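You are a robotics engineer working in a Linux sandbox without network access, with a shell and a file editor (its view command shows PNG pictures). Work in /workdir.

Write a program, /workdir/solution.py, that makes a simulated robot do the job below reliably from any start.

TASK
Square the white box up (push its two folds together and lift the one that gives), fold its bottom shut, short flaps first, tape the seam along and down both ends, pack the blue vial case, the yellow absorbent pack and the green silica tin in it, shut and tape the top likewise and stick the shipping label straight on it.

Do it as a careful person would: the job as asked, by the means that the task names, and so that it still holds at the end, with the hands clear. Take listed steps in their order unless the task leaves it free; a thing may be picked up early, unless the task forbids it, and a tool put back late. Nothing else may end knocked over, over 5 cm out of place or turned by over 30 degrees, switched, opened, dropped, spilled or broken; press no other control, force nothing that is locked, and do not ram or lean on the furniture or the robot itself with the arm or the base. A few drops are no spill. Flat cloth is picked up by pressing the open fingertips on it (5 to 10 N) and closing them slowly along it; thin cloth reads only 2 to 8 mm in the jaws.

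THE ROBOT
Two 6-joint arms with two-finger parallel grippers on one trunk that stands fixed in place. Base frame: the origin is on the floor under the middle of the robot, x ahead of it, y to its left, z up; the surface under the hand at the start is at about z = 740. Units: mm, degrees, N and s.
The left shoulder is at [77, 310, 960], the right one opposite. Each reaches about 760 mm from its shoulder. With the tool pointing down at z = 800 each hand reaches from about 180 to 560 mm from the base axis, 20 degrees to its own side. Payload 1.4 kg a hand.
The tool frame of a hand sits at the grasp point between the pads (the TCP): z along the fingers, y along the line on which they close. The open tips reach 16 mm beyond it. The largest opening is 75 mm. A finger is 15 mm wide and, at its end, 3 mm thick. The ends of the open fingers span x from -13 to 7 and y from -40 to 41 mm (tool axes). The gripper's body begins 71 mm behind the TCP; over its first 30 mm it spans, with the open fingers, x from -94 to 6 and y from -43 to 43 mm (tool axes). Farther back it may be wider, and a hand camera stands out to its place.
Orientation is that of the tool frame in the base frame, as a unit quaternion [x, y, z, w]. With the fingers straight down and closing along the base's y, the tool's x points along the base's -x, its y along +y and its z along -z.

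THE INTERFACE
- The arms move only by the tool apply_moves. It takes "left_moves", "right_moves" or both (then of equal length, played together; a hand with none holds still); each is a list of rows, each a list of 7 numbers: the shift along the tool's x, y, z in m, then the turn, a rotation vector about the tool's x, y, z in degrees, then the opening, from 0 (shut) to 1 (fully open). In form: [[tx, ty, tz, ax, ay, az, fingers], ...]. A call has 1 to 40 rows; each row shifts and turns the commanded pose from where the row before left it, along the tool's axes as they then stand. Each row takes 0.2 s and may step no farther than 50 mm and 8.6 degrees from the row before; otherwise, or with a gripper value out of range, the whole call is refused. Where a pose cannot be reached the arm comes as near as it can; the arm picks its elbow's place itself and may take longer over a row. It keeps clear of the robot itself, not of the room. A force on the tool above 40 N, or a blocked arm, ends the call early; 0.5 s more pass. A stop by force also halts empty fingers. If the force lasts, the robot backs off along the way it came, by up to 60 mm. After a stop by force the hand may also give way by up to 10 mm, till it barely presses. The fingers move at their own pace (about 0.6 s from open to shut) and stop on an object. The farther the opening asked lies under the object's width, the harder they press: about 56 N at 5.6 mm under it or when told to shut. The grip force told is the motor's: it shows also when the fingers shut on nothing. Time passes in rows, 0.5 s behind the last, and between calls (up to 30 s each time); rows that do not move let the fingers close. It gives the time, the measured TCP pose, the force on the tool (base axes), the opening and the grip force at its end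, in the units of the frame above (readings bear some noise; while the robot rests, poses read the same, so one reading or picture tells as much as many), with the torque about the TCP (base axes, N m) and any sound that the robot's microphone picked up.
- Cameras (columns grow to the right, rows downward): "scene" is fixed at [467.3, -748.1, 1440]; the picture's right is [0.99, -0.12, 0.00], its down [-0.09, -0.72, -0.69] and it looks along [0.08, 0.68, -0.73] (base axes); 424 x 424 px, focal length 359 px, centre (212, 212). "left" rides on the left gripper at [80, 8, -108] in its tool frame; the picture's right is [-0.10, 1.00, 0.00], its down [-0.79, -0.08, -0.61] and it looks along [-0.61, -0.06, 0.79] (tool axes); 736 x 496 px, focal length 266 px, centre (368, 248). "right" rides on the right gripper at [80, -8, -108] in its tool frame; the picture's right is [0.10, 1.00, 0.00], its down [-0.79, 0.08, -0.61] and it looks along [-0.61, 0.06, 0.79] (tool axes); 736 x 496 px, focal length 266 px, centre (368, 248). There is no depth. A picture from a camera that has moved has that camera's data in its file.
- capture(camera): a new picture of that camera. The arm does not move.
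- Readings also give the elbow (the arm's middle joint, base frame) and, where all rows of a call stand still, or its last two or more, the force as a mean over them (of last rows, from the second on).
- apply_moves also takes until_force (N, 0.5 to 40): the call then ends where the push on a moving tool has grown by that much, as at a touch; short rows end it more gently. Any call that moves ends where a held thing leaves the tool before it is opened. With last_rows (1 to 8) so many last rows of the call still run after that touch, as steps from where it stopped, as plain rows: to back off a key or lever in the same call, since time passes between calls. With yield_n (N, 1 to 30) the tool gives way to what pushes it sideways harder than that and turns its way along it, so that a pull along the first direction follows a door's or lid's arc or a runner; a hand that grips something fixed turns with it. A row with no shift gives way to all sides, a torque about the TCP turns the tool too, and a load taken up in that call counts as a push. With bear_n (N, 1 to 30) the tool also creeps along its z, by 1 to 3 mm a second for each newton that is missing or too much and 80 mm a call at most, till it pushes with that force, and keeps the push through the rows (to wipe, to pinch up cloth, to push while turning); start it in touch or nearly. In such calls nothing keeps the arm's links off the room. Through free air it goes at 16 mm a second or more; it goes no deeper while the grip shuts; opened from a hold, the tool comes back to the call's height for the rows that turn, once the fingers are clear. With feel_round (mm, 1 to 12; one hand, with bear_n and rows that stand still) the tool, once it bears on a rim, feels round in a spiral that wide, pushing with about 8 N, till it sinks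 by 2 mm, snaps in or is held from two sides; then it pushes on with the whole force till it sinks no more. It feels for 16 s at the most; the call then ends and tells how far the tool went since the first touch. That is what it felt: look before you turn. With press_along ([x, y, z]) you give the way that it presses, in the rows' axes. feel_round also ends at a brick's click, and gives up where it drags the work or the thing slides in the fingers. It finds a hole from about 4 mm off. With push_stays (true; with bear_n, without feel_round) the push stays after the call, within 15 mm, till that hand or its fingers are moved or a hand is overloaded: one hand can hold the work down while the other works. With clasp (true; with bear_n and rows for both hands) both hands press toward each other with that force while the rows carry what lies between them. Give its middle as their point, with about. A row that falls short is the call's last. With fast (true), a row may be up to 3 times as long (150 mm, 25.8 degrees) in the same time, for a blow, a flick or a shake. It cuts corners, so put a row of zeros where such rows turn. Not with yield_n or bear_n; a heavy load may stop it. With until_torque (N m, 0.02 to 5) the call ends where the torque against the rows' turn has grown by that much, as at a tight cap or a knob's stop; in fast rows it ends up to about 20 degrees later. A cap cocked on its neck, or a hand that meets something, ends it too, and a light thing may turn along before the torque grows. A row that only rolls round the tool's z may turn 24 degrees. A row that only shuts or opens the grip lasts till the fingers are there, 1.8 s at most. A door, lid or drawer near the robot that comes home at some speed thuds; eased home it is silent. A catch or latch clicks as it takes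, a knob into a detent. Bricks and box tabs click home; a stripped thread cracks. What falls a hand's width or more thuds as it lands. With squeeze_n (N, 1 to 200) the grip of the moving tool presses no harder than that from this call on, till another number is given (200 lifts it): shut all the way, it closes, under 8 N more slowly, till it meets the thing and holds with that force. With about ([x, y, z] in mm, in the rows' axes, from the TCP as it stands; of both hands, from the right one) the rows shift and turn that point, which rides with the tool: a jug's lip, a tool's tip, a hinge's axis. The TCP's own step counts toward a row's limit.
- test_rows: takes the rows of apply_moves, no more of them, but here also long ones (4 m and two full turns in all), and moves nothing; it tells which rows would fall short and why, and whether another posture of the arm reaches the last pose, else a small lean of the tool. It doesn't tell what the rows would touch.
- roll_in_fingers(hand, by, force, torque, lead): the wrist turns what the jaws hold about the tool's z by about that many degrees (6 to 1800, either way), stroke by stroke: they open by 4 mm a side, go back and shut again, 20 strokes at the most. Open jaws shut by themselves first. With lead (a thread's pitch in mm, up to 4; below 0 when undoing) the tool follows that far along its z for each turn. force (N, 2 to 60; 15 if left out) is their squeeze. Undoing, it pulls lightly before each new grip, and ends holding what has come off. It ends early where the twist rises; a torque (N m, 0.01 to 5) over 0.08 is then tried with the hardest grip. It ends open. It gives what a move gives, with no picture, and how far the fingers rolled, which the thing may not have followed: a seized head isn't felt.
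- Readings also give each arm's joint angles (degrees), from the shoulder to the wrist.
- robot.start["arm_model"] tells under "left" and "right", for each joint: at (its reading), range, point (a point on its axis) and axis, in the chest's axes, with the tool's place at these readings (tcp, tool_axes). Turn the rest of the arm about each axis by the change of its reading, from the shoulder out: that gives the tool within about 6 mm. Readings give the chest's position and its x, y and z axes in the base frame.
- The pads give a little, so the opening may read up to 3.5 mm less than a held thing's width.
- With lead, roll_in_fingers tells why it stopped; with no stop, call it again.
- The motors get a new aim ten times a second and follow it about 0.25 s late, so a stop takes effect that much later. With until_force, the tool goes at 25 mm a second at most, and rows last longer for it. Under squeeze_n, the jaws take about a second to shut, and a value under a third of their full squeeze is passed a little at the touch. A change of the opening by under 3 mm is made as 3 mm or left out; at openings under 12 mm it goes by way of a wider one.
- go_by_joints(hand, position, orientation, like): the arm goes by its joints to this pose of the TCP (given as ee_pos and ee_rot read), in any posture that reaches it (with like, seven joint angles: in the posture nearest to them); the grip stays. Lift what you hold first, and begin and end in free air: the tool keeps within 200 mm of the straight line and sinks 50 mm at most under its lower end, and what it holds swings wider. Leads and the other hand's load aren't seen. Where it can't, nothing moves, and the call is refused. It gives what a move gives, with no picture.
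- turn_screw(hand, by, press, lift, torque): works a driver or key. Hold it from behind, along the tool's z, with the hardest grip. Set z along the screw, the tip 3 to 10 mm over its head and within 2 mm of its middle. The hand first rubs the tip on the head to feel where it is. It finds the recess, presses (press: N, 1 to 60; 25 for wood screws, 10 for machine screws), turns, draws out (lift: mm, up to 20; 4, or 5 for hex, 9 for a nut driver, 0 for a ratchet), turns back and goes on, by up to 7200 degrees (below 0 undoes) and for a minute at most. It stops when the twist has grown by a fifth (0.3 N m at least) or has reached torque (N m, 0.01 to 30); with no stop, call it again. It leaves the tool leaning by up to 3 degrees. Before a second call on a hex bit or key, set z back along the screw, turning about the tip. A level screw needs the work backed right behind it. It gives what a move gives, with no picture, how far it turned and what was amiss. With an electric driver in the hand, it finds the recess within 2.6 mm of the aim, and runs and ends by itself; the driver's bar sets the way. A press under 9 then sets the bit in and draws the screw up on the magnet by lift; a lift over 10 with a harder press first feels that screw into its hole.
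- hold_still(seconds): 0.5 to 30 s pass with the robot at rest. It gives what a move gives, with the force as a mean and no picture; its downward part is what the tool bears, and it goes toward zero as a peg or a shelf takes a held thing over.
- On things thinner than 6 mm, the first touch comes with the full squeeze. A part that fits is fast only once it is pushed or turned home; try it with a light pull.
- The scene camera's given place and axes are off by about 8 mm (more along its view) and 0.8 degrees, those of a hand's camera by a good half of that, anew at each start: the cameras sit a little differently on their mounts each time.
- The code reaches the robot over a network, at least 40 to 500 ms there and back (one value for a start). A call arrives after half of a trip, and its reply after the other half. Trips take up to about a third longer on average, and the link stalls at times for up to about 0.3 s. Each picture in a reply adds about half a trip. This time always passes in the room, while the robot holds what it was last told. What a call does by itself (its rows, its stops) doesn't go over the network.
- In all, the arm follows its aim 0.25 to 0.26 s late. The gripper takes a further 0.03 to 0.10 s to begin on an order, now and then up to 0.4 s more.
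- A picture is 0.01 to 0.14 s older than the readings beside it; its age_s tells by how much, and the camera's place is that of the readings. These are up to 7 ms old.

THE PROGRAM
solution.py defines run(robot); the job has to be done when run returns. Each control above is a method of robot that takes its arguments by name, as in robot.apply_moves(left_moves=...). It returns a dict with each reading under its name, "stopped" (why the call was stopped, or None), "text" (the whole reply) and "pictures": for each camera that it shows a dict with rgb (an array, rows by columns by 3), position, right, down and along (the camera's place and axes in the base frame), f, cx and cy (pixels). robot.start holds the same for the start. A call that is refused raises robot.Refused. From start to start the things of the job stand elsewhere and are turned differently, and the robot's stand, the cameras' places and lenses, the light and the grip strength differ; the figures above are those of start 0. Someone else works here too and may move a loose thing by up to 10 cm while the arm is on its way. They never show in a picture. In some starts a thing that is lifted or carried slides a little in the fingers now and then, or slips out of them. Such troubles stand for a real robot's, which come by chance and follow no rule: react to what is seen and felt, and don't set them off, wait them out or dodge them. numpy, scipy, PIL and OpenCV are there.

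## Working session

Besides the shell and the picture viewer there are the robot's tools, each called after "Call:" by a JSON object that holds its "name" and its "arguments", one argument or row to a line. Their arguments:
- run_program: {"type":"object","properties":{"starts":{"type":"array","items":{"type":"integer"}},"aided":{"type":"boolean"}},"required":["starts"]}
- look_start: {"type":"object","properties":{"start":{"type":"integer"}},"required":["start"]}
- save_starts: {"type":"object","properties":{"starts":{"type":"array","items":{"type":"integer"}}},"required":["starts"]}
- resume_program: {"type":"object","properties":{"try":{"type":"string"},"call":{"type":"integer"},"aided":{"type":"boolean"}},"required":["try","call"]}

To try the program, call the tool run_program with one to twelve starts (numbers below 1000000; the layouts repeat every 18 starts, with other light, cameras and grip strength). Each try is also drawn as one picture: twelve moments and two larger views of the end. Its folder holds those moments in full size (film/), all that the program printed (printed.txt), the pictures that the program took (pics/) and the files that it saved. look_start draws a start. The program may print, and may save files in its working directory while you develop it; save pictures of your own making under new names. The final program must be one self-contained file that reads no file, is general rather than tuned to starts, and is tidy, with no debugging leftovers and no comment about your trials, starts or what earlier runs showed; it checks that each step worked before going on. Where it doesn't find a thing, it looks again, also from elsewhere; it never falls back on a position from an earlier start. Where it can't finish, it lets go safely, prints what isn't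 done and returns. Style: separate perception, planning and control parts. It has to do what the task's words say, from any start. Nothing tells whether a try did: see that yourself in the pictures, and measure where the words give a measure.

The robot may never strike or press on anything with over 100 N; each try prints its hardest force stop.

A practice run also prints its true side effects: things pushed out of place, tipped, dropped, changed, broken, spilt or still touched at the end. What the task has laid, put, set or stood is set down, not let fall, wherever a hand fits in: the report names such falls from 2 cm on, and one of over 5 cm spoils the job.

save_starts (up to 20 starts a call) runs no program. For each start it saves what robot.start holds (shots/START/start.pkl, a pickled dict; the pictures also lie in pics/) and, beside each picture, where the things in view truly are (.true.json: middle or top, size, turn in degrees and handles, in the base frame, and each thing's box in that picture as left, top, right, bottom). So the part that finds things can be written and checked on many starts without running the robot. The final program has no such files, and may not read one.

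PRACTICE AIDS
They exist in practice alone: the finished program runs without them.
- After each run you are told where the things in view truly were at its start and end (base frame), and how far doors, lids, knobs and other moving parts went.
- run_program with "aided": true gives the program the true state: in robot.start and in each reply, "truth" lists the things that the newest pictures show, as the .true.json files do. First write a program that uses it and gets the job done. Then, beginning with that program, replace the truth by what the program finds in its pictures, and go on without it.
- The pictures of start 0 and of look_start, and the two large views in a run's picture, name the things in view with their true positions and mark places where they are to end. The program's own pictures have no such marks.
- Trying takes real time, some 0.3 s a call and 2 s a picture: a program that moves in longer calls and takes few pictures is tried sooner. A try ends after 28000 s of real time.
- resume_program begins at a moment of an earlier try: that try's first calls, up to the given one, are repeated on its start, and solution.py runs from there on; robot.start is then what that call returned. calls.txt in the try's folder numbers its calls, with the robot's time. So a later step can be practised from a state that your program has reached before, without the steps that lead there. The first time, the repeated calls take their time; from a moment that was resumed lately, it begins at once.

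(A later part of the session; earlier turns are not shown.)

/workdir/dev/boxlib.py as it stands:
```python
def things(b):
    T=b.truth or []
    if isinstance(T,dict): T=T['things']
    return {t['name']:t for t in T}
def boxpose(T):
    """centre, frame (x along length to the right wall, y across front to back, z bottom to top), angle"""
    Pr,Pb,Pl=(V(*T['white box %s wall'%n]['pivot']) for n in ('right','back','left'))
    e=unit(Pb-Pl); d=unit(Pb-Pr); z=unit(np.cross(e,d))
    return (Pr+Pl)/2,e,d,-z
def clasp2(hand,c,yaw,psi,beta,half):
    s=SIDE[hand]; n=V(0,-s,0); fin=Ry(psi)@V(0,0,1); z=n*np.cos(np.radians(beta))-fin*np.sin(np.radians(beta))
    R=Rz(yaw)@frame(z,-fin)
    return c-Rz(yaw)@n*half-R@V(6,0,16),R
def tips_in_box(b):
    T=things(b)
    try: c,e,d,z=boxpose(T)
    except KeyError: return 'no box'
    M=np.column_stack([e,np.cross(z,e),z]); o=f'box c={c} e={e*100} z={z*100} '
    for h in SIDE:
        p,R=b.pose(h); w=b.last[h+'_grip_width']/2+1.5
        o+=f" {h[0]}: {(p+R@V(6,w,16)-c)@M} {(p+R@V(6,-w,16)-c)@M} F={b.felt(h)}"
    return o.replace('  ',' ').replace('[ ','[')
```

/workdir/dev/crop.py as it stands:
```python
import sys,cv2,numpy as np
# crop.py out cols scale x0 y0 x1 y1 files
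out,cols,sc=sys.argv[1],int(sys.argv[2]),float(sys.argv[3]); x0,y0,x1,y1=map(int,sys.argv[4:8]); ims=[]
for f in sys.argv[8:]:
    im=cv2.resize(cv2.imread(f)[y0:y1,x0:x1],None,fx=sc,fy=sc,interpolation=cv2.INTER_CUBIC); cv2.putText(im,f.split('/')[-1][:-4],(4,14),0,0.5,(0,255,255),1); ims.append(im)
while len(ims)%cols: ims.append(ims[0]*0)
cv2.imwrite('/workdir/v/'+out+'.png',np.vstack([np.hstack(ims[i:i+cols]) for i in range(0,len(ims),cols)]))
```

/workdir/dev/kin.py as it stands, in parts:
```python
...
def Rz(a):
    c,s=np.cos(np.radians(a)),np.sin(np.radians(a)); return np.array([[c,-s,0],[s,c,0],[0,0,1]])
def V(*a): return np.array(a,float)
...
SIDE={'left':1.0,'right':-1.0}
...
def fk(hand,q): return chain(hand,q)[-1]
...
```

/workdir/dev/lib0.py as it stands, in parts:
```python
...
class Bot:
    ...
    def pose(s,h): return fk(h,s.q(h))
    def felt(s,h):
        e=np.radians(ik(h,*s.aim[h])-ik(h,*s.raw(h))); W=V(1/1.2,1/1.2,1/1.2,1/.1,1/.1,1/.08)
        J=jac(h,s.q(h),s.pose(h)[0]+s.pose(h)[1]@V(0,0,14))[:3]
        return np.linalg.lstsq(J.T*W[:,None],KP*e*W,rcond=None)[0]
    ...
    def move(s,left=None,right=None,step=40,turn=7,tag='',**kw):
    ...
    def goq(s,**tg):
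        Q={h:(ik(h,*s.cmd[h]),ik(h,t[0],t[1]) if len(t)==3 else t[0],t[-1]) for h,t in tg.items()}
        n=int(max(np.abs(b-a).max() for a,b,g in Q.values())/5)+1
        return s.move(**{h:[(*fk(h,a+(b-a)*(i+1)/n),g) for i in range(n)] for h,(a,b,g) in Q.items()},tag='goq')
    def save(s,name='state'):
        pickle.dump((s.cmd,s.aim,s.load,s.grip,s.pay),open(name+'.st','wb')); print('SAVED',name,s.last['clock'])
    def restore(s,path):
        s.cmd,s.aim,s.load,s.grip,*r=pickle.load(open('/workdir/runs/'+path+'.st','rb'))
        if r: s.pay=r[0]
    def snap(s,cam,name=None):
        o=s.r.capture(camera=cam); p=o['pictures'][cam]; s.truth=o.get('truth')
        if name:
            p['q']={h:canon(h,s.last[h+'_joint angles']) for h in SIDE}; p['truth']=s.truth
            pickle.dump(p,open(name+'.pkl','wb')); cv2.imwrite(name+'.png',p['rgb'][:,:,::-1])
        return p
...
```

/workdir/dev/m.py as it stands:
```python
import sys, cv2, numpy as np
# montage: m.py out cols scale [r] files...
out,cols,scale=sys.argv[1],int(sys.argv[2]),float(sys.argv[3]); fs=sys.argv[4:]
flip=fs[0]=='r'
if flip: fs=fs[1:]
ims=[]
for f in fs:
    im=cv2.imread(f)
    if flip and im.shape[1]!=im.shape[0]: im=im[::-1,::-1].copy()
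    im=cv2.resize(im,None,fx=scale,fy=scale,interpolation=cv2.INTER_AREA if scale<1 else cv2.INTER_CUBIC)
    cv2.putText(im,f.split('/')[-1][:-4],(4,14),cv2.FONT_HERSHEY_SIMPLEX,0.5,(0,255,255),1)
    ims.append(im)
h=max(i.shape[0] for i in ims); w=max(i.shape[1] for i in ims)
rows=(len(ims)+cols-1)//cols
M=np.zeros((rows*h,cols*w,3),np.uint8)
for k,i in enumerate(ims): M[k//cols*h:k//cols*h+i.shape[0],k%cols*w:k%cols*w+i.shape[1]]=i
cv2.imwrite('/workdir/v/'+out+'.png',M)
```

Call:
{"name": "resume_program", "arguments": {
  "try": "runs/027_start4",
  "call": 47,
  "aided": true
}}

```text
start 4: the program ran to its end; ended at 97 s after 23 calls; force stops 0; side effects: parcel left bottom is still touched; parcel back bottom is still touched; parcel right bottom is still touched; picture: runs/033_start4/film.png
truly, at the start (base frame, mm): white box middle [495.0, -25.0, 742.0], turned -90.0 degrees; blue vial case middle [490.0, 277.0, 759.0], turned 91.0 degrees; white box inside top [450.0, -25.0, 818.0], turned -90.0 degrees; yellow absorbent pack middle [490.0, 149.0, 755.0], turned -100.0 degrees; green silica tin middle [400.0, -365.0, 758.0], turned -90.0 degrees; shipping label middle [615.0, 240.0, 815.0], turned -90.0 degrees; white box back bottom flap middle [406.0, -175.0, 751.0], turned to 0.0 degrees (shut 90.0, open 0.0); white box right bottom flap middle [410.0, -210.0, 744.0], turned to -0.0 degrees (shut 90.0, open 0.0); white box front bottom flap middle [406.0, -25.0, 742.0], turned to 0.0 degrees (shut 90.0, open 0.0); white box left bottom flap middle [410.0, 10.0, 748.0], turned to 0.0 degrees (shut 90.0, open 0.0); white box back wall middle [495.0, -175.0, 751.0], turned to 178.0 degrees (shut 90.0, open 0.0); white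 box left wall middle [495.0, 10.0, 748.0], turned to 2.0 degrees (shut 90.0, open 0.0); white box right wall middle [495.0, -210.0, 744.0], turned to 2.0 degrees (shut 90.0, open 0.0); label feeder middle [641.0, 240.0, 777.0], turned -90.0 degrees; white box left top flap middle [580.0, 10.0, 748.0], turned to 0.0 degrees (shut 90.0, open 0.0); white box back top flap middle [584.0, -175.0, 751.0], turned to 0.0 degrees (shut 90.0, open 0.0)
truly, at the end (base frame, mm): white box middle [345.0, 22.0, 872.0], turned -139.0 degrees; blue vial case middle [490.0, 277.0, 759.0], turned 91.0 degrees; white box inside top [396.0, -33.0, 918.0], turned -139.0 degrees; yellow absorbent pack middle [490.0, 149.0, 755.0], turned -99.0 degrees; green silica tin middle [400.0, -365.0, 758.0], turned -90.0 degrees; shipping label middle [615.0, 240.0, 815.0], turned -90.0 degrees; white box left bottom flap middle [501.0, 70.0, 951.0], turned to 1.8 degrees (shut 90.0, open 0.0); white box back bottom flap middle [491.0, -34.0, 960.0], turned to -5.0 degrees (shut 90.0, open 0.0); white box left wall middle [500.0, 67.0, 866.0], turned to 117.1 degrees (shut 90.0, open 0.0); white box right bottom flap middle [333.0, -79.0, 962.0], turned to -3.6 degrees (shut 90.0, open 0.0); white box back wall middle [487.0, -36.0, 872.0], turned to 62.9 degrees (shut 90.0, open 0.0); white box front bottom flap middle [347.0, 27.0, 960.0], turned to 0.0 degrees (shut 90.0, open 0.0); white box right wall middle [333.0, -81.0, 877.0], turned to 117.1 degrees (shut 90.0, open 0.0); white box left top flap middle [498.0, 63.0, 781.0], turned to -0.0 degrees (shut 90.0, open 0.0); white box back top flap middle [485.0, -40.0, 783.0], turned to 0.7 degrees (shut 90.0, open 0.0); white box right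 top flap middle [331.0, -85.0, 792.0], turned to -0.0 degrees (shut 90.0, open 0.0)
truly, parts that move: white box back bottom flap turns from 90 (shut) to 0 (open) degrees: 0 at the start, -5 to 0 on the way, -5 at the end; white box right bottom flap turns from 90 (shut) to 0 (open) degrees: -0 at the start, -3.6 to 0.7 on the way, -3.6 at the end; white box front bottom flap turns from 90 (shut) to 0 (open) degrees: 0 at the start, 0 to 0 on the way, 0 at the end; white box left bottom flap turns from 90 (shut) to 0 (open) degrees: 0 at the start, 0 to 1.8 on the way, 1.8 at the end; white box back wall turns from 90 (shut) to 0 (open) degrees: 178 at the start, 49 to 178 on the way, 62.9 at the end; white box left wall turns from 90 (shut) to 0 (open) degrees: 2 at the start, 2 to 131 on the way, 117.1 at the end; white box right wall turns from 90 (shut) to 0 (open) degrees: 2 at the start, 2 to 131 on the way, 117.1 at the end; white box left top flap turns from 90 (shut) to 0 (open) degrees: 0 at the start, 0 to 0 on the way, -0 at the end
line 32  N=4 {'l-feeder': (-5, 3, 3)}
line 33  N=7 {'l-feeder': (-5, 3, 0)}
line 34  N=5 {'l-feeder': (-5, 3, 0)}
box c=[520.5 -22.5 867.5] e=[-17.8 -88.4 -43.3] z=[98.4 -17.4 -4.9]  131.0
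line 35  N=11 {'l-feeder': (3, 3, 0)}
box c=[435.  0. 935.] e=[-37.3 -80.1 -46.9] z=[68.  10.8 -72.5]  130.6
box c=[420.5  0. 918. ] e=[-57.7 -80.8 -11.8] z=[2.1 13. -99.1]  127.6
box c=[415.5  6. 879. ] e=[-79. -59.5 -14.5] z=[9.7 11.3 -98.9]  123.4
box c=[412.  -0.5 866. ] e=[-81.1 -58.5  0. ] z=[-0.  -0. -100.]  124.2
box c=[409.5 -3. 866. ] e=[-81.3 -58.2  0. ] z=[-0.  -0. -100.]  121.3
box c=[411.  -3. 866.5] e=[-79.6 -60.5  0. ] z=[ 0.5  -0.6 -100. ]  120.2
box c=[411.  -6. 867.5] e=[-77.4 -63.3  0. ] z=[ 0.5  -0.6 -100. ]  117.0
box c=[414. -6. 869.] e=[-77. -63.8  2.7] z=[-1.2  -2.8 -100. ]  116.5
box c=[415.5 -6.5 871.5] e=[-75. -65.9  5. ] z=[-2.1 -5.2 -99.8]  117.1
SAVED air 96.6
```

```bash
cd /workdir/dev; ls ../runs/033_start4/film; python3 crop.py a 3 2 40 20 290 290 ../runs/033_start4/s0[01].png ../runs/032_start4/s00.png; python3 m.py b 3 0.75 ../runs/033_start4/film/0[1-6]*; python3 -c "
import cv2,numpy as np
a=cv2.imread('/workdir/v/a.png');b=cv2.imread('/workdir/v/b.png');w=max(a.shape[1],b.shape[1]);cv2.imwrite('/workdir/v/a.png',np.vstack([np.pad(x,((0,0),(0,w-x.shape[1]),(0,0))) for x in (a,b)]))"
```

```text
00_71s.png
01_71s.png
02_77s.png
03_84s.png
04_86s.png
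05_87s.png
06_89s.png
07_90s.png
08_92s.png
09_95s.png
10_97s.png
11_97s.png
```

View /workdir/v/a.png

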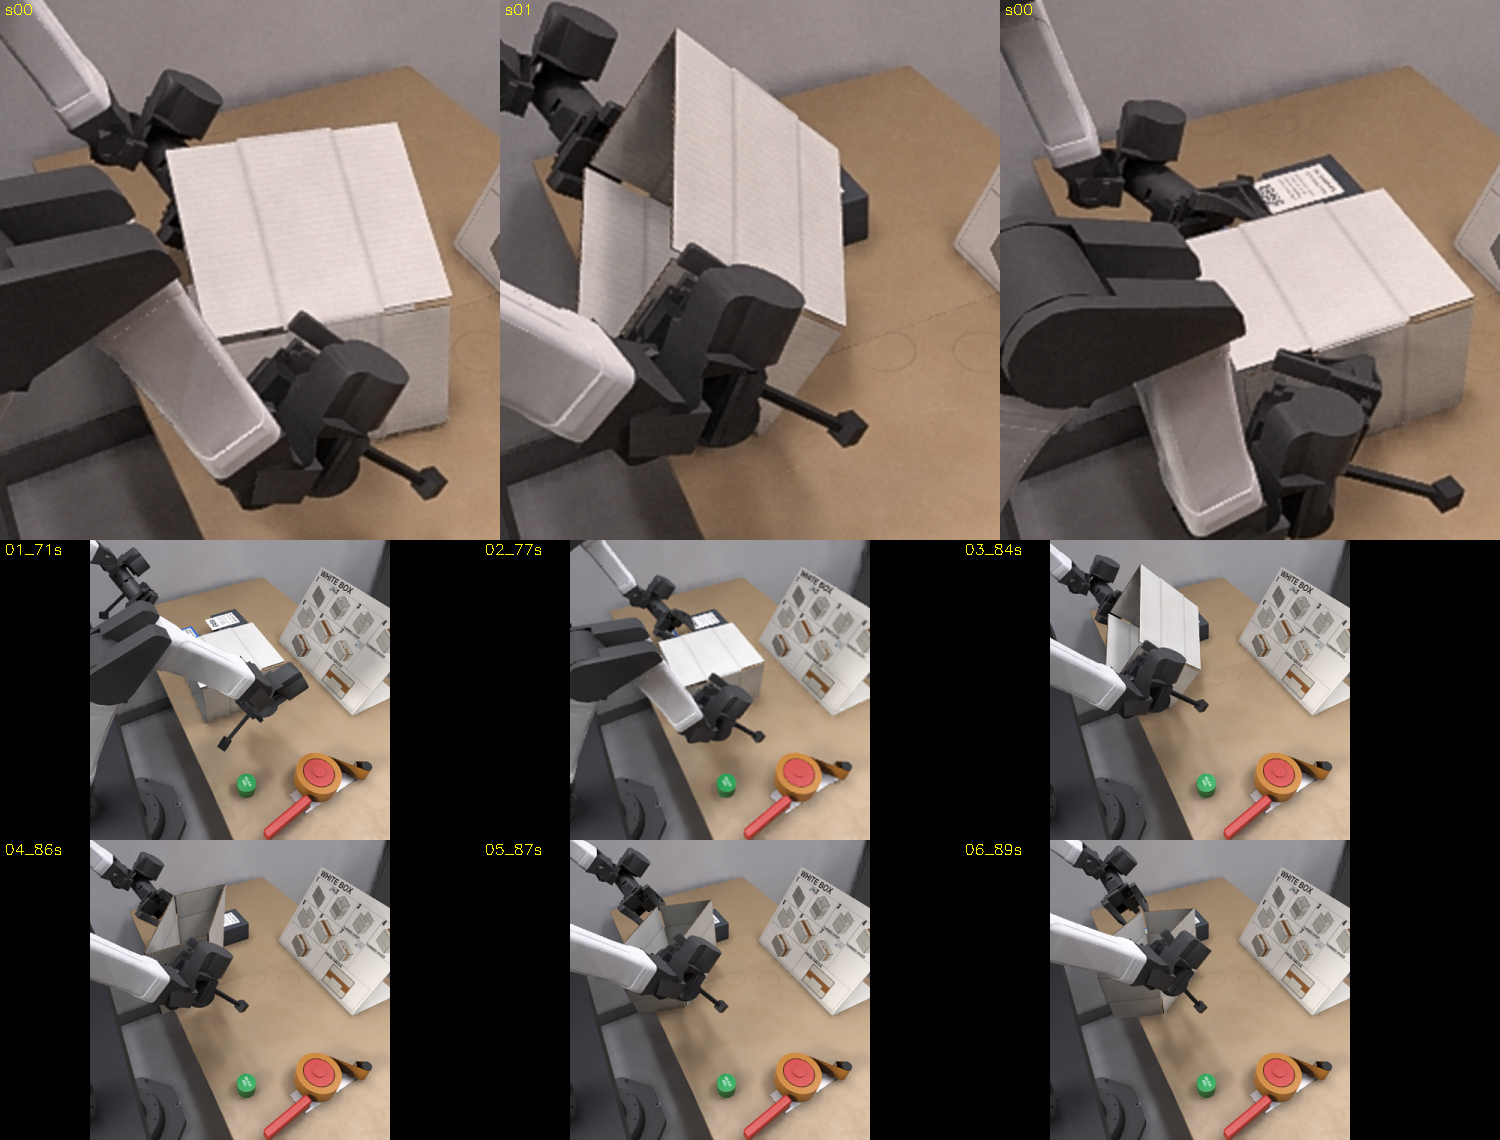

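```bash
cd /workdir/dev; cat > e4.py <<'E'
def run(robot):
    b=Bot(robot); b.restore('027_start4/state'); b.verbose=False
    c=V(520,-27,818); yaw=-3; beta=28; g=0.8; p0=-45
    def both(c,yaw,psi,half,F=0,g=g):
        return {h:(*clasp2(h,c,yaw,psi,beta,half),g,Rz(yaw)@V(0,-SIDE[h]*F,0)) for h in SIDE}
    def seq(L): return {h:[l[h] for l in L] for h in SIDE}
    def lk(): b.snap('scene','s%02d'%b.n); b.n+=1; print(tips_in_box(b).replace('box ',''), things(b).get('white box right wall',{}).get('now'))
    cc=c+V(-8,0,18)
    b.goq(**{h:w[:3] for h,w in both(cc+V(0,0,30),yaw,p0,150).items()})
    b.move(**both(cc,yaw,p0,135),step=10)
    b.move(**both(cc,yaw,p0,118),step=4); lk()
    b.move(**both(cc,yaw,p0,108),step=4); lk()
    for F in (3,6,9,12,15): b.move(**both(cc,yaw,p0,108,F),step=4); lk()
    b.save('air')
E
./mk boxlib.py e4.py; python3 dry.py 027_start4/s03 2>&1 | tail -3
```

```text
line 35  N=2 {'l-feeder': (3, 3, 0)}
line 35  N=1 {'l-feeder': (3, 3, 0)}
dry ok
```

Call:
{"name": "resume_program", "arguments": {
  "try": "runs/027_start4",
  "call": 47,
  "aided": true
}}

```text
start 4: the program ran to its end; ended at 86 s after 16 calls; force stops 0; side effects: parcel right is still touched; parcel left is still touched; picture: runs/034_start4/film.png
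truly, at the start (base frame, mm): white box middle [495.0, -25.0, 742.0], turned -90.0 degrees; blue vial case middle [490.0, 277.0, 759.0], turned 91.0 degrees; white box inside top [450.0, -25.0, 818.0], turned -90.0 degrees; yellow absorbent pack middle [490.0, 149.0, 755.0], turned -100.0 degrees; green silica tin middle [400.0, -365.0, 758.0], turned -90.0 degrees; shipping label middle [615.0, 240.0, 815.0], turned -90.0 degrees; white box back bottom flap middle [406.0, -175.0, 751.0], turned to 0.0 degrees (shut 90.0, open 0.0); white box right bottom flap middle [410.0, -210.0, 744.0], turned to -0.0 degrees (shut 90.0, open 0.0); white box front bottom flap middle [406.0, -25.0, 742.0], turned to 0.0 degrees (shut 90.0, open 0.0); white box left bottom flap middle [410.0, 10.0, 748.0], turned to 0.0 degrees (shut 90.0, open 0.0); white box back wall middle [495.0, -175.0, 751.0], turned to 178.0 degrees (shut 90.0, open 0.0); white box left wall middle [495.0, 10.0, 748.0], turned to 2.0 degrees (shut 90.0, open 0.0); white box right wall middle [495.0, -210.0, 744.0], turned to 2.0 degrees (shut 90.0, open 0.0); label feeder middle [641.0, 240.0, 777.0], turned -90.0 degrees; white box left top flap middle [580.0, 10.0, 748.0], turned to 0.0 degrees (shut 90.0, open 0.0); white box back top flap middle [584.0, -175.0, 751.0], turned to 0.0 degrees (shut 90.0, open 0.0)
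truly, at the end (base frame, mm): white box middle [519.0, -27.0, 742.0], turned -93.0 degrees; blue vial case middle [490.0, 277.0, 759.0], turned 91.0 degrees; white box inside top [475.0, -25.0, 818.0], turned -93.0 degrees; yellow absorbent pack middle [490.0, 149.0, 755.0], turned -100.0 degrees; green silica tin middle [400.0, -365.0, 758.0], turned -90.0 degrees; shipping label middle [615.0, 240.0, 815.0], turned -90.0 degrees; white box left wall middle [526.0, 86.0, 819.0], turned to 91.3 degrees (shut 90.0, open 0.0); white box right wall middle [513.0, -137.0, 819.0], turned to 91.3 degrees (shut 90.0, open 0.0); white box left bottom flap middle [441.0, 91.0, 819.0], turned to 0.0 degrees (shut 90.0, open 0.0); white box right bottom flap middle [428.0, -132.0, 819.0], turned to -0.0 degrees (shut 90.0, open 0.0); white box left top flap middle [611.0, 81.0, 819.0], turned to 0.0 degrees (shut 90.0, open 0.0); white box right top flap middle [598.0, -142.0, 819.0], turned to -0.0 degrees (shut 90.0, open 0.0); white box back wall middle [520.0, -24.0, 895.0], turned to 88.7 degrees (shut 90.0, open 0.0); white box back bottom flap middle [431.0, -18.0, 895.0], turned to 0.0 degrees (shut 90.0, open 0.0); white box back top flap middle [608.0, -29.0, 895.0], turned to 0.0 degrees (shut 90.0, open 0.0); white box front bottom flap middle [431.0, -22.0, 742.0], turned to 0.0 degrees (shut 90.0, open 0.0)
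truly, parts that move: white box back bottom flap turns from 90 (shut) to 0 (open) degrees: 0 at the start, 0 to 0 on the way, 0 at the end; white box right bottom flap turns from 90 (shut) to 0 (open) degrees: -0 at the start, -0 to -0 on the way, -0 at the end; white box front bottom flap turns from 90 (shut) to 0 (open) degrees: 0 at the start, 0 to 0 on the way, 0 at the end; white box left bottom flap turns from 90 (shut) to 0 (open) degrees: 0 at the start, 0 to 0 on the way, 0 at the end; white box back wall turns from 90 (shut) to 0 (open) degrees: 178 at the start, 88.7 to 178 on the way, 88.7 at the end; white box left wall turns from 90 (shut) to 0 (open) degrees: 2 at the start, 2 to 91.3 on the way, 91.3 at the end; white box right wall turns from 90 (shut) to 0 (open) degrees: 2 at the start, 2 to 91.3 on the way, 91.3 at the end; white box left top flap turns from 90 (shut) to 0 (open) degrees: 0 at the start, 0 to 0 on the way, 0 at the end
line 32  N=4 {'l-feeder': (3, 3, 3)}
line 33  N=5 {'l-feeder': (3, 3, 0)}
c=[520. -26. 818.5] e=[-5.4 -99.9 -0.5] z=[99.9 -5.4 -0.2] l: [-116.5 -37.4  12.1] [-116.2  6.5 -32.7] F=[1.4 -0.7 -0.4] r: [117.7  2.6 -30.3] [117.9 -42.1 14.8] F=[-0.5 -0.8 0. ] 87.6
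line 34  N=3 {'l-feeder': (3, 3, 0)}
c=[520.5 -24.5 819. ] e=[-4.1 -99.9 -0.5] z=[99.9 -4.1 -0.1] l: [-112.9 -33.7  18.2] [-112.7  10.3 -26.4] F=[1.2 -5.1 -0.7] r: [115.7  7.4 -27.8] [116.9 -37.3 17.3] F=[-1.3 1.7 1.2] 88.1
line 35  N=1 {'l-feeder': (3, 3, 0)}
c=[520.5 -24.5 819. ] e=[-4.1 -99.9 -0.5] z=[99.9 -4.1 -0.1] l: [-112.1 -33.9  17.9] [-112.  10.4 -26.4] F=[-0.4 -6.4 -0.4] r: [115.1  7.6 -28.1] [116.2 -37.  17.1] F=[-2.6 3.2 2.5] 88.1
line 35  N=1 {'l-feeder': (3, 3, 0)}
c=[520. -25. 819.] e=[-4.5 -99.9 -0.5] z=[99.9 -4.5 -0.1] l: [-112.  -35.2  18.5] [-111.6  9.1 -25.5] F=[-1.2 -8.4 0.2] r: [114.  6.8 -26.1] [114.7 -38.1 18.8] F=[-3.6 4.6 3.3] 88.6
line 35  N=1 {'l-feeder': (3, 3, 0)}
c=[519.5 -25. 818.5] e=[-5. -99.9 -0.5] z=[99.9 -5. -0.1] l: [-110.9 -35.1  17.4] [-110.5  9.1 -26.7] F=[-1.8 -10.  0.8] r: [113.3  6.1 -25.8] [113.4 -38.9 19.1] F=[-3.5 6.8 3.7] 89.2
line 35  N=2 {'l-feeder': (3, 3, 0)}
c=[519.5 -25.5 818.5] e=[-5.9 -99.8 -0.5] z=[99.8 -5.9 0.1] l: [-110.7 -36.3  17.1] [-110.1  8.2 -27. ] F=[-2.7 -11.7  1.4] r: [112.2  5.3 -24.7] [112. -39.8 19.8] F=[-4.3 9.  3.6] 91.0
line 35  N=1 {'l-feeder': (3, 3, 0)}
c=[519.5 -25.5 818.5] e=[-5.9 -99.8 -0.5] z=[99.8 -5.9 0.1] l: [-109.6 -35.7  15.6] [-108.9  8.9 -28.5] F=[-3.7 -13.4  1.4] r: [111.5  4.6 -24.6] [111. -40.6 19.8] F=[-4.4 11.2 4. ] 91.3
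SAVED air 85.7
```

```bash
cd /workdir/dev; cat > e4.py <<'E'
def run(robot):
    b=Bot(robot); b.restore('034_start4/air'); b.verbose=False
    c=V(520,-27,818); yaw=-3; beta=28; g=0.8; p0=-45
    def both(c,yaw,psi,half,F=0,g=g):
        return {h:(*clasp2(h,c,yaw,psi,beta,half),g,Rz(yaw)@V(0,-SIDE[h]*F,0)) for h in SIDE}
    def lk(): b.snap('scene','s%02d'%b.n); b.n+=1; print(tips_in_box(b).replace('box ','').split('l:')[0], things(b).get('white box right wall',{}).get('now'), b.felt('left'), b.felt('right'))
    b.move(**both(V(435,-5,920),0,p0,108,15),step=12); lk()
    for a in (-39,-33,-27,-21,-15,-5,5,15,-15,-45,-65):
        b.move(**both(V(435,-5,920),0,a,108,15),turn=3); lk()
    b.save('air')
E
./mk boxlib.py e4.py; python3 dry.py 034_start4/s06 2>&1 | tail -1; tail -1 ../runs/034_start4/calls.txt
```

```text
dry ok
63 85.8 s capture
```

Call:
{"name": "resume_program", "arguments": {
  "try": "runs/034_start4",
  "call": 63,
  "aided": true
}}

```text
start 4: the program ran to its end; ended at 111 s after 24 calls; force stops 0; side effects: none; picture: runs/035_start4/film.png
truly, at the start (base frame, mm): white box middle [495.0, -25.0, 742.0], turned -90.0 degrees; blue vial case middle [490.0, 277.0, 759.0], turned 91.0 degrees; white box inside top [450.0, -25.0, 818.0], turned -90.0 degrees; yellow absorbent pack middle [490.0, 149.0, 755.0], turned -100.0 degrees; green silica tin middle [400.0, -365.0, 758.0], turned -90.0 degrees; shipping label middle [615.0, 240.0, 815.0], turned -90.0 degrees; white box back bottom flap middle [406.0, -175.0, 751.0], turned to 0.0 degrees (shut 90.0, open 0.0); white box right bottom flap middle [410.0, -210.0, 744.0], turned to -0.0 degrees (shut 90.0, open 0.0); white box front bottom flap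 middle [406.0, -25.0, 742.0], turned to 0.0 degrees (shut 90.0, open 0.0); white box left bottom flap middle [410.0, 10.0, 748.0], turned to 0.0 degrees (shut 90.0, open 0.0); white box back wall middle [495.0, -175.0, 751.0], turned to 178.0 degrees (shut 90.0, open 0.0); white box left wall middle [495.0, 10.0, 748.0], turned to 2.0 degrees (shut 90.0, open 0.0); white box right wall middle [495.0, -210.0, 744.0], turned to 2.0 degrees (shut 90.0, open 0.0); label feeder middle [641.0, 240.0, 777.0], turned -90.0 degrees; white box left top flap middle [580.0, 10.0, 748.0], turned to 0.0 degrees (shut 90.0, open 0.0); white box back top flap middle [584.0, -175.0, 751.0], turned to 0.0 degrees (shut 90.0, open 0.0)
truly, at the end (base frame, mm): white box middle [434.0, -50.0, 742.0], turned -92.0 degrees; blue vial case middle [490.0, 277.0, 759.0], turned 91.0 degrees; white box inside top [389.0, -49.0, 818.0], turned -92.0 degrees; yellow absorbent pack middle [490.0, 149.0, 755.0], turned -100.0 degrees; green silica tin middle [400.0, -365.0, 758.0], turned -90.0 degrees; shipping label middle [615.0, 240.0, 815.0], turned -90.0 degrees; white box back wall middle [434.0, -51.0, 895.0], turned to 90.5 degrees (shut 90.0, open 0.0); white box back bottom flap middle [345.0, -48.0, 895.0], turned to 0.1 degrees (shut 90.0, open 0.0); white box left wall middle [437.0, 61.0, 819.0], turned to 89.5 degrees (shut 90.0, open 0.0); white box left bottom flap middle [352.0, 64.0, 819.0], turned to 0.0 degrees (shut 90.0, open 0.0); white box right wall middle [430.0, -162.0, 819.0], turned to 89.5 degrees (shut 90.0, open 0.0); white box back top flap middle [522.0, -54.0, 895.0], turned to 0.1 degrees (shut 90.0, open 0.0); white box right bottom flap middle [346.0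, -160.0, 818.0], turned to -0.0 degrees (shut 90.0, open 0.0); white box left top flap middle [522.0, 59.0, 819.0], turned to -0.0 degrees (shut 90.0, open 0.0); white box right top flap middle [515.0, -165.0, 818.0], turned to -0.0 degrees (shut 90.0, open 0.0); white box front bottom flap middle [345.0, -47.0, 742.0], turned to 0.4 degrees (shut 90.0, open 0.0)
truly, parts that move: white box back bottom flap turns from 90 (shut) to 0 (open) degrees: 0 at the start, 0 to 0.1 on the way, 0.1 at the end; white box right bottom flap turns from 90 (shut) to 0 (open) degrees: -0 at the start, -0 to -0 on the way, -0 at the end; white box front bottom flap turns from 90 (shut) to 0 (open) degrees: 0 at the start, 0 to 0.4 on the way, 0.4 at the end; white box left bottom flap turns from 90 (shut) to 0 (open) degrees: 0 at the start, 0 to 0 on the way, 0 at the end; white box back wall turns from 90 (shut) to 0 (open) degrees: 178 at the start, 88.7 to 178 on the way, 90.5 at the end; white box left wall turns from 90 (shut) to 0 (open) degrees: 2 at the start, 2 to 91.3 on the way, 89.5 at the end; white box right wall turns from 90 (shut) to 0 (open) degrees: 2 at the start, 2 to 91.3 on the way, 89.5 at the end; white box left top flap turns from 90 (shut) to 0 (open) degrees: 0 at the start, 0 to 0 on the way, -0 at the end
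c=[433.5 -50. 818.5] e=[-3.2 -99.9 -0.5] z=[99.9 -3.2 -0. ]  89.8 [-2.   3.3  2. ] [-2.3 -2.9  1.3]
c=[433.5 -50.5 818.5] e=[-3.2 -99.9 -0.5] z=[99.9 -3.2 -0. ]  89.5 [ 0.8 -1.1 -0.9] [-2.2 -2.8  1.1]
c=[433.5 -50.5 818.5] e=[-3.2 -99.9 -0.5] z=[99.9 -3.2 -0. ]  89.5 [ 0.3 -0.7 -0.9] [-2.3 -2.4  0.5]
c=[433.5 -50.5 818.5] e=[-3.2 -99.9 -0.5] z=[99.9 -3.2 -0. ]  89.5 [-0.5  1.3  0.1] [-1.2 -0.4 -0.3]
c=[433.5 -50.5 818.5] e=[-3.2 -99.9 -0.5] z=[99.9 -3.2 -0. ]  89.5 [-1.4  1.7 -0.1] [-0.9 -0.8  0.2]
c=[433.5 -50.5 818.5] e=[-3.2 -99.9 -0.5] z=[99.9 -3.2 -0. ]  89.5 [-0.1  2.1  1.2] [-1.1 -0.4 -0.4]
c=[433.5 -50.5 818.5] e=[-3.2 -99.9 -0.5] z=[99.9 -3.2 -0. ]  89.5 [0.4 0.  0.3] [-1.1 -0.1 -0.5]
c=[433.5 -50.5 818.5] e=[-3.2 -99.9 -0.5] z=[99.9 -3.2 -0. ]  89.5 [ 0.2 -0.1  0.2] [ 0.3  1.  -0.8]
c=[433.5 -50.5 818.5] e=[-3.2 -99.9 -0.5] z=[99.9 -3.2 -0. ]  89.5 [1.5 0.1 0.5] [-0.   1.6 -1.4]
c=[433.5 -50.5 818.5] e=[-3.2 -99.9 -0.5] z=[99.9 -3.2 -0. ]  89.5 [-0.1  2.5  0.6] [ 1.3  0.4 -0.7]
c=[433.5 -50.5 818.5] e=[-3.2 -99.9 -0.5] z=[99.9 -3.2 -0. ]  89.5 [-0.4  1.9  0.9] [ 0.  -2.1  0.9]
c=[433.5 -50.5 818.5] e=[-3.2 -99.9 -0.5] z=[99.9 -3.2 -0. ]  89.5 [-1.7  3.   0.9] [-4.3 -7.1  2.4]
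SAVED air 110.9
```

```bash
cd /workdir/dev; cat > e4.py <<'E'
def run(robot):
    b=Bot(robot); b.restore('035_start4/air'); b.verbose=False
    beta=28; g=0.8; p0=-45
    def both(c,yaw,psi,half,F=0,g=g):
        return {h:(*clasp2(h,c,yaw,psi,beta,half),g,Rz(yaw)@V(0,-SIDE[h]*F,0)) for h in SIDE}
    def lk(): b.snap('scene','s%02d'%b.n); b.n+=1; print(tips_in_box(b).replace('box ','').split('l:')[0], things(b).get('white box right wall',{}).get('now'), b.felt('left'), b.felt('right'))
    b.move(**both(V(435,-5,925),0,-65,108)); b.move(**both(V(434,-50,930),-2,p0,150),step=12)
    for k in range(2):
        lk(); c,e,d,z=boxpose(things(b)); yaw=np.degrees(np.arctan2(z[1],z[0])); cc=c+V(-4,0,15)
        if abs(z[2])>0.1 or c[2]<812: break
        b.move(**both(cc,yaw,p0,140),step=10)
        b.move(**both(cc,yaw,p0,108),step=4)
        b.move(**both(cc,yaw,p0,108,15),step=4); lk()
        for dz in (10,25,45,90):
            b.move(**both(cc+V(0,0,dz),yaw,p0,108,15),step=8); lk()
        if boxpose(things(b))[0][2]>860: break
        b.move(**both(cc+V(0,0,dz),yaw,p0,150),step=8)
    b.save('air')
E
./mk boxlib.py e4.py; python3 dry.py 035_start4/s11 2>&1 | tail -1; tail -1 ../runs/035_start4/calls.txt
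```

```text
dry ok
87 111.0 s capture
```

Call:
{"name": "resume_program", "arguments": {
  "try": "runs/035_start4",
  "call": 87,
  "aided": true
}}

```text
start 4: the program ran to its end; ended at 129 s after 15 calls; force stops 0; side effects: parcel right is still touched; parcel left is still touched; parcel back bottom is still touched; picture: runs/036_start4/film.png
truly, at the start (base frame, mm): white box middle [495.0, -25.0, 742.0], turned -90.0 degrees; blue vial case middle [490.0, 277.0, 759.0], turned 91.0 degrees; white box inside top [450.0, -25.0, 818.0], turned -90.0 degrees; yellow absorbent pack middle [490.0, 149.0, 755.0], turned -100.0 degrees; green silica tin middle [400.0, -365.0, 758.0], turned -90.0 degrees; shipping label middle [615.0, 240.0, 815.0], turned -90.0 degrees; white box back bottom flap middle [406.0, -175.0, 751.0], turned to 0.0 degrees (shut 90.0, open 0.0); white box right bottom flap middle [410.0, -210.0, 744.0], turned to -0.0 degrees (shut 90.0, open 0.0); white box front bottom flap middle [406.0, -25.0, 742.0], turned to 0.0 degrees (shut 90.0, open 0.0); white box left bottom flap middle [410.0, 10.0, 748.0], turned to 0.0 degrees (shut 90.0, open 0.0); white box back wall middle [495.0, -175.0, 751.0], turned to 178.0 degrees (shut 90.0, open 0.0); white box left wall middle [495.0, 10.0, 748.0], turned to 2.0 degrees (shut 90.0, open 0.0); white box right wall middle [495.0, -210.0, 744.0], turned to 2.0 degrees (shut 90.0, open 0.0); label feeder middle [641.0, 240.0, 777.0], turned -90.0 degrees; white box left top flap middle [580.0, 10.0, 748.0], turned to 0.0 degrees (shut 90.0, open 0.0); white box back top flap middle [584.0, -175.0, 751.0], turned to 0.0 degrees (shut 90.0, open 0.0)
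truly, at the end (base frame, mm): white box middle [346.0, -37.0, 908.0], turned -132.0 degrees; white box inside top [394.0, -96.0, 953.0], turned -132.0 degrees; yellow absorbent pack middle [490.0, 149.0, 755.0], turned -100.0 degrees; green silica tin middle [400.0, -365.0, 758.0], turned -90.0 degrees; shipping label middle [615.0, 240.0, 815.0], turned -90.0 degrees; white box right bottom flap middle [333.0, -141.0, 974.0], turned to -0.0 degrees (shut 90.0, open 0.0); white box right wall middle [351.0, -126.0, 892.0], turned to 127.8 degrees (shut 90.0, open 0.0); white box left wall middle [492.0, 36.0, 952.0], turned to 127.8 degrees (shut 90.0, open 0.0); white box left bottom flap middle [474.0, 21.0, 1033.0], turned to 0.2 degrees (shut 90.0, open 0.0); white box left top flap middle [509.0, 51.0, 870.0], turned to -0.0 degrees (shut 90.0, open 0.0); white box front bottom flap middle [328.0, -53.0, 993.0], turned to 0.4 degrees (shut 90.0, open 0.0); white box back bottom flap middle [478.0, -68.0, 1022.0], turned to 0.1 degrees (shut 90.0, open 0.0); white box back wall middle [496.0, -52.0, 936.0], turned to 52.2 degrees (shut 90.0, open 0.0); white box right top flap middle [368.0, -111.0, 810.0], turned to 0.0 degrees (shut 90.0, open 0.0); white box front top flap middle [365.0, -21.0, 822.0], turned to 0.4 degrees (shut 90.0, open 0.0); white box back top flap middle [514.0, -37.0, 851.0], turned to 0.1 degrees (shut 90.0, open 0.0)
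truly, parts that move: white box back bottom flap turns from 90 (shut) to 0 (open) degrees: 0 at the start, 0 to 0.1 on the way, 0.1 at the end; white box right bottom flap turns from 90 (shut) to 0 (open) degrees: -0 at the start, -0 to -0 on the way, -0 at the end; white box front bottom flap turns from 90 (shut) to 0 (open) degrees: 0 at the start, 0 to 0.4 on the way, 0.4 at the end; white box left bottom flap turns from 90 (shut) to 0 (open) degrees: 0 at the start, 0 to 0.2 on the way, 0.2 at the end; white box back wall turns from 90 (shut) to 0 (open) degrees: 178 at the start, 49.4 to 178 on the way, 52.2 at the end; white box left wall turns from 90 (shut) to 0 (open) degrees: 2 at the start, 2 to 130.6 on the way, 127.8 at the end; white box right wall turns from 90 (shut) to 0 (open) degrees: 2 at the start, 2 to 130.6 on the way, 127.8 at the end; white box left top flap turns from 90 (shut) to 0 (open) degrees: 0 at the start, 0 to 0 on the way, -0 at the end
c=[433.5 -50.5 818.5] e=[-3.2 -99.9 -0.5] z=[99.9 -3.2 -0. ]  89.5 [-0.7  0.8  0.5] [-4.2 -4.1  2.7]
c=[430.5 -48. 868.5] e=[-16.9 -87.6 -45.2] z=[98.1 -19.1  0.5]  126.0 [-7.2 -2.2  7.6] [-6.5  3.6  5.1]
c=[427.5 -48.5 884.5] e=[-19.6 -84.3 -50.1] z=[97.7 -21.  -2.9]  130.6 [-1.2 -0.3  1.5] [-3.8 -4.   4.2]
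c=[430.5 -49.5 895.5] e=[-25.4 -81.7 -51.7] z=[96.4 -17.4 -19.9]  130.3 [-2.4  2.3  1.8] [-4.  -3.9  3.7]
c=[432. -49. 910.5] e=[-30. -80.1 -51.9] z=[93.3 -13.3 -33.5]  130.1 [-2.   1.2  1.1] [-4.  -4.7  4.3]
c=[421. -44.5 922. ] e=[-64.1 -71.9 -26.8] z=[20.5 17.6 -96.3]  127.8 [-3.3  4.3  2.9] [-3.9 -4.3  3.8]
SAVED air 129.0
```

```bash
cd /workdir/dev; cat > t.py <<'E'
from kin import *
import pickle
exec(open('boxlib.py').read())
OFF={'left':V(0.4,0.68,-0.7,1.25,0.5,-4.24),'right':V(0.3,-0.23,0.88,-1.73,0.71,2.89)}
np.set_printoptions(precision=1,suppress=True,linewidth=200)
for f in ('034_start4/s06','036_start4/s00','036_start4/s01','036_start4/s02','033_start4/s00','031_start4/s07','031_start4/s08'):
    p=pickle.load(open(f'/workdir/runs/{f}.pkl','rb')); T=p['truth']; T={t['name']:t for t in (T['things'] if isinstance(T,dict) else T)}
    c,e,d,z=boxpose(T); n=np.cross(d,z); n*=np.sign(n@e); print(f,'n',n*100,'d',d*100)
    for h in SIDE:
        P,R=fk(h,p['q'][h]+OFF[h]); w=V(*T[f'white box {h} wall']['centre']); M=np.column_stack([n*-SIDE[h],d,z])
        print('   ',h,P,*[(P+R@V(*t)-w)@M for t in ((6,31,16),(6,-31,16),(-94,57,-68),(-94,-57,-68))])
E
python3 t.py
```

```text
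034_start4/s06 n [ -5.9 -99.8   2. ] d [  0.   2. 100.]
    left [510.7  95.  841.7] [-3.4 35.5 15.3] [ -2.9  -8.6 -28.2] [ 18.5 144.6 -57.9] [  19.4   63.4 -138. ]
    right [ 500.3 -146.7  844.5] [ -0.6  -5.8 -24.5] [-0.  38.4 18.9] [  25.5   65.3 -134.1] [ 26.7 146.5 -54.1]
036_start4/s00 n [ -3.2 -99.9  -0.7] d [  0.   -0.7 100. ]
    left [431.3 112.3 937.3] [ 40.7 130.8  23.7] [ 40.3  87.1 -20.3] [ 68.7 239.5 -47.9] [  67.8  159.2 -128.8]
    right [ 421.3 -210.1  940.5] [ 36.2  90.9 -20. ] [ 36.6 134.5  24. ] [  61.7  163.3 -128.8] [ 62.3 243.6 -47.9]
036_start4/s01 n [-19.  -96.8  16.2] d [ 2.7 16.  98.7]
    left [422.4  65.8 840.7] [ 14.1 -63.2   2.9] [  15.  -107.1  -40.9] [ 12.7  47.4 -71.3] [  14.4  -33.3 -151.7]
    right [ 415.  -162.3  847.2] [ 5.7 -3.7 -8.4] [ 5.5 40.9 34.6] [  64.1   58.7 -110.5] [ 63.9 140.8 -31.4]
036_start4/s02 n [-20.1 -96.2  18.4] d [ 6.7 17.4 98.3]
    left [412.1  52.8 861.9] [  2.7 -64.   -4.1] [   5.2 -109.8  -45.8] [ 10.6  43.3 -82.5] [  15.2  -40.8 -159.3]
    right [ 404.4 -150.6  862.7] [ -1.4   2.6 -16.3] [-1.7 47.9 26. ] [  69.9   58.6 -113.9] [ 69.3 141.9 -36.1]
033_start4/s00 n [-15.5 -95.   27.2] d [ 9.3 26.  96.1]
    left [510.2  80.  848.3] [  2.6 -52.8   2.7] [ 10.8 -98.7 -38.2] [  7.6  54.1 -76.6] [  22.7  -30.2 -151.9]
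    right [ 494.8 -129.1  848.1] [ -2.4  -3.1 -20.6] [ 3.8 42.1 21.3] [  70.1   44.9 -121.5] [ 81.5 128.1 -44.4]
031_start4/s07 n [  -0.1 -100.     0.7] d [24.1  0.7 97.1]
    left [429.1 119.4 921.7] [-1.3 46.1  9.2] [ -1.1 -10.7 -15.6] [ 26.8 121.1 -97.2] [  27.3   16.6 -142.8]
    right [ 430.7 -127.4  926.3] [  0.8  -8.7 -13.8] [ 1.2 48.6  9.8] [  30.9   15.3 -141.3] [ 31.8 120.8 -97.9]
031_start4/s08 n [  1.9 -99.9  -4.6] d [22.7 -4.  97.3]
    left [418.1 112.4 919.7] [ 0.5 95.4  7.4] [ -0.1  41.5 -23.2] [ 41.7 178.9 -87.9] [  40.6   79.7 -144.1]
    right [ 433.5 -123.2  935.8] [  2.  -10.6 -14.6] [ 1.1 45.9 11.1] [  30.2   18.8 -141.3] [ 28.6 122.6 -94.2]
```

```bash
cd /workdir/dev; cat >> boxlib.py <<'E'
def on_walls(b):
    T=things(b)
    try: c,e,d,z=boxpose(T)
    except KeyError: return 'no box'
    n=np.cross(d,z); n*=np.sign(n@e); o=f"c={c} z={z*100} a={T['white box right wall']['now']}"
    for h in SIDE:
        P,R=b.pose(h); w=V(*T[f'white box {h} wall']['centre']); M=np.column_stack([n*-SIDE[h],d,z]); o+=f" {h[0]}={(P+R@V(6,0,16)-w)@M} F={b.felt(h)@M[:,0]:.0f}"
    return o.replace('  ',' ').replace('[ ','[')
E
cat > e4.py <<'E'
def run(robot):
    b=Bot(robot); b.restore('027_start4/state'); b.verbose=False
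    c=V(520,-27,818); yaw=-3; beta=28; g=0.0; p0=-45; F=9
    def both(c,yaw,psi,half,F=0,g=g):
        return {h:(*clasp2(h,c,yaw,psi,beta,half),g,Rz(yaw)@V(0,-SIDE[h]*F,0)) for h in SIDE}
    def lk(): b.snap('scene','s%02d'%b.n); b.n+=1; print(on_walls(b))
    cc=c+V(-8,0,18)
    b.goq(**{h:w[:3] for h,w in both(cc+V(0,0,30),yaw,p0,150).items()})
    b.move(**both(cc,yaw,p0,135),step=10)
    b.move(**both(cc,yaw,p0,108),step=4); lk()
    b.move(**both(cc,yaw,p0,108,F),step=4); lk()
    for dz in (15,40): b.move(**both(cc+V(0,0,dz),yaw,p0,108,F),step=4); lk()
    b.move(**both(V(435,-5,920),0,p0,108,F),step=12); lk()
    for a in (-30,-15,0,15):
        b.move(**both(V(435,-5,920),0,a,108,F),turn=3); lk()
    b.save('air')
E
./mk boxlib.py e4.py; python3 dry.py 027_start4/s03 2>&1 | tail -1
```

```text
dry ok
```

Call:
{"name": "resume_program", "arguments": {
  "try": "runs/027_start4",
  "call": 47,
  "aided": true
}}

```text
start 4: the program ran to its end; ended at 96 s after 20 calls; force stops 0; side effects: none; picture: runs/037_start4/film.png
truly, at the start (base frame, mm): white box middle [495.0, -25.0, 742.0], turned -90.0 degrees; blue vial case middle [490.0, 277.0, 759.0], turned 91.0 degrees; white box inside top [450.0, -25.0, 818.0], turned -90.0 degrees; yellow absorbent pack middle [490.0, 149.0, 755.0], turned -100.0 degrees; green silica tin middle [400.0, -365.0, 758.0], turned -90.0 degrees; shipping label middle [615.0, 240.0, 815.0], turned -90.0 degrees; white box back bottom flap middle [406.0, -175.0, 751.0], turned to 0.0 degrees (shut 90.0, open 0.0); white box right bottom flap middle [410.0, -210.0, 744.0], turned to -0.0 degrees (shut 90.0, open 0.0); white box front bottom flap middle [406.0, -25.0, 742.0], turned to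 0.0 degrees (shut 90.0, open 0.0); white box left bottom flap middle [410.0, 10.0, 748.0], turned to 0.0 degrees (shut 90.0, open 0.0); white box back wall middle [495.0, -175.0, 751.0], turned to 178.0 degrees (shut 90.0, open 0.0); white box left wall middle [495.0, 10.0, 748.0], turned to 2.0 degrees (shut 90.0, open 0.0); white box right wall middle [495.0, -210.0, 744.0], turned to 2.0 degrees (shut 90.0, open 0.0); label feeder middle [641.0, 240.0, 777.0], turned -90.0 degrees; white box left top flap middle [580.0, 10.0, 748.0], turned to 0.0 degrees (shut 90.0, open 0.0); white box back top flap middle [584.0, -175.0, 751.0], turned to 0.0 degrees (shut 90.0, open 0.0)
truly, at the end (base frame, mm): white box middle [487.0, -4.0, 742.0], turned -101.0 degrees; blue vial case middle [490.0, 277.0, 759.0], turned 91.0 degrees; white box inside top [443.0, 4.0, 818.0], turned -101.0 degrees; yellow absorbent pack middle [492.0, 162.0, 755.0], turned -101.0 degrees; green silica tin middle [400.0, -365.0, 758.0], turned -90.0 degrees; shipping label middle [615.0, 240.0, 815.0], turned -90.0 degrees; white box back wall middle [482.0, -31.0, 893.0], turned to 100.6 degrees (shut 90.0, open 0.0); white box back bottom flap middle [394.0, -14.0, 893.0], turned to 0.1 degrees (shut 90.0, open 0.0); white box left bottom flap middle [422.0, 108.0, 818.0], turned to 0.0 degrees (shut 90.0, open 0.0); white box right wall middle [463.0, -128.0, 817.0], turned to 79.4 degrees (shut 90.0, open 0.0); white box right bottom flap middle [380.0, -111.0, 817.0], turned to -0.0 degrees (shut 90.0, open 0.0); white box left wall middle [506.0, 92.0, 818.0], turned to 79.4 degrees (shut 90.0, open 0.0); white box back top flap middle [569.0, -48.0, 893.0], turned to 0.1 degrees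 (shut 90.0, open 0.0); white box right top flap middle [546.0, -144.0, 817.0], turned to -0.0 degrees (shut 90.0, open 0.0); white box left top flap middle [589.0, 76.0, 818.0], turned to 0.0 degrees (shut 90.0, open 0.0); white box front bottom flap middle [400.0, 13.0, 742.0], turned to 0.0 degrees (shut 90.0, open 0.0)
truly, parts that move: white box back bottom flap turns from 90 (shut) to 0 (open) degrees: 0 at the start, 0 to 0.1 on the way, 0.1 at the end; white box right bottom flap turns from 90 (shut) to 0 (open) degrees: -0 at the start, -0 to -0 on the way, -0 at the end; white box front bottom flap turns from 90 (shut) to 0 (open) degrees: 0 at the start, 0 to 0 on the way, 0 at the end; white box left bottom flap turns from 90 (shut) to 0 (open) degrees: 0 at the start, 0 to 0 on the way, 0 at the end; white box back wall turns from 90 (shut) to 0 (open) degrees: 178 at the start, 92.7 to 178 on the way, 100.6 at the end; white box left wall turns from 90 (shut) to 0 (open) degrees: 2 at the start, 2 to 87.3 on the way, 79.4 at the end; white box right wall turns from 90 (shut) to 0 (open) degrees: 2 at the start, 2 to 87.3 on the way, 79.4 at the end; white box left top flap turns from 90 (shut) to 0 (open) degrees: 0 at the start, 0 to 0 on the way, 0 at the end
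line 39  N=4 {'l-feeder': (3, 3, 3)}
line 40  N=7 {'l-feeder': (3, 3, 0)}
c=[520. -24.5 818.5] z=[99.8 -5.9 0.4] a=87.3 l=[1.3 14. -3.9] F=-5 r=[3.6 14.5 -2.3] F=-1
line 41  N=3 {'l-feeder': (3, 3, 0)}
c=[519.5 -25. 821. ] z=[99.8 -5.9 -0.1] a=87.2 l=[-1.9 14.7 -3.7] F=-8 r=[1.4 11.5 -2.1] F=-5
c=[519.5 -24.5 821.5] z=[99.8 -5.9 -0.1] a=87.2 l=[-1.4 28.1 -5. ] F=-9 r=[1.5 23.8 -2.5] F=-4
c=[518. -21.5 860.5] z=[99.7 -8. -0.2] a=55.5 l=[2.8 59.8 -12.7] F=1 r=[7.8 -25.7 -6.4] F=2
c=[484.5 -17.5 817. ] z=[98.2 -19.1 -0.2] a=79.4 l=[3.4 110. -78.1] F=1 r=[-44. 109.2 -39.5] F=5
c=[484.5 -17.5 817. ] z=[98.2 -19.1 -0.2] a=79.4 l=[4.2 112.9 -75.3] F=0 r=[-43.5 109.2 -37.3] F=3
c=[484.5 -17.5 817. ] z=[98.2 -19.1 -0.2] a=79.4 l=[4.7 112.9 -74.1] F=-0 r=[-44.7 109. -35.1] F=3
c=[484.5 -17.5 817. ] z=[98.2 -19.1 -0.2] a=79.4 l=[4.6 112.4 -72.1] F=1 r=[-44.3 109.9 -33.1] F=-0
c=[484.5 -17.5 817. ] z=[98.2 -19.1 -0.2] a=79.4 l=[5.4 111.4 -69.8] F=1 r=[-45. 109.6 -31.2] F=-0
SAVED air 95.4
```

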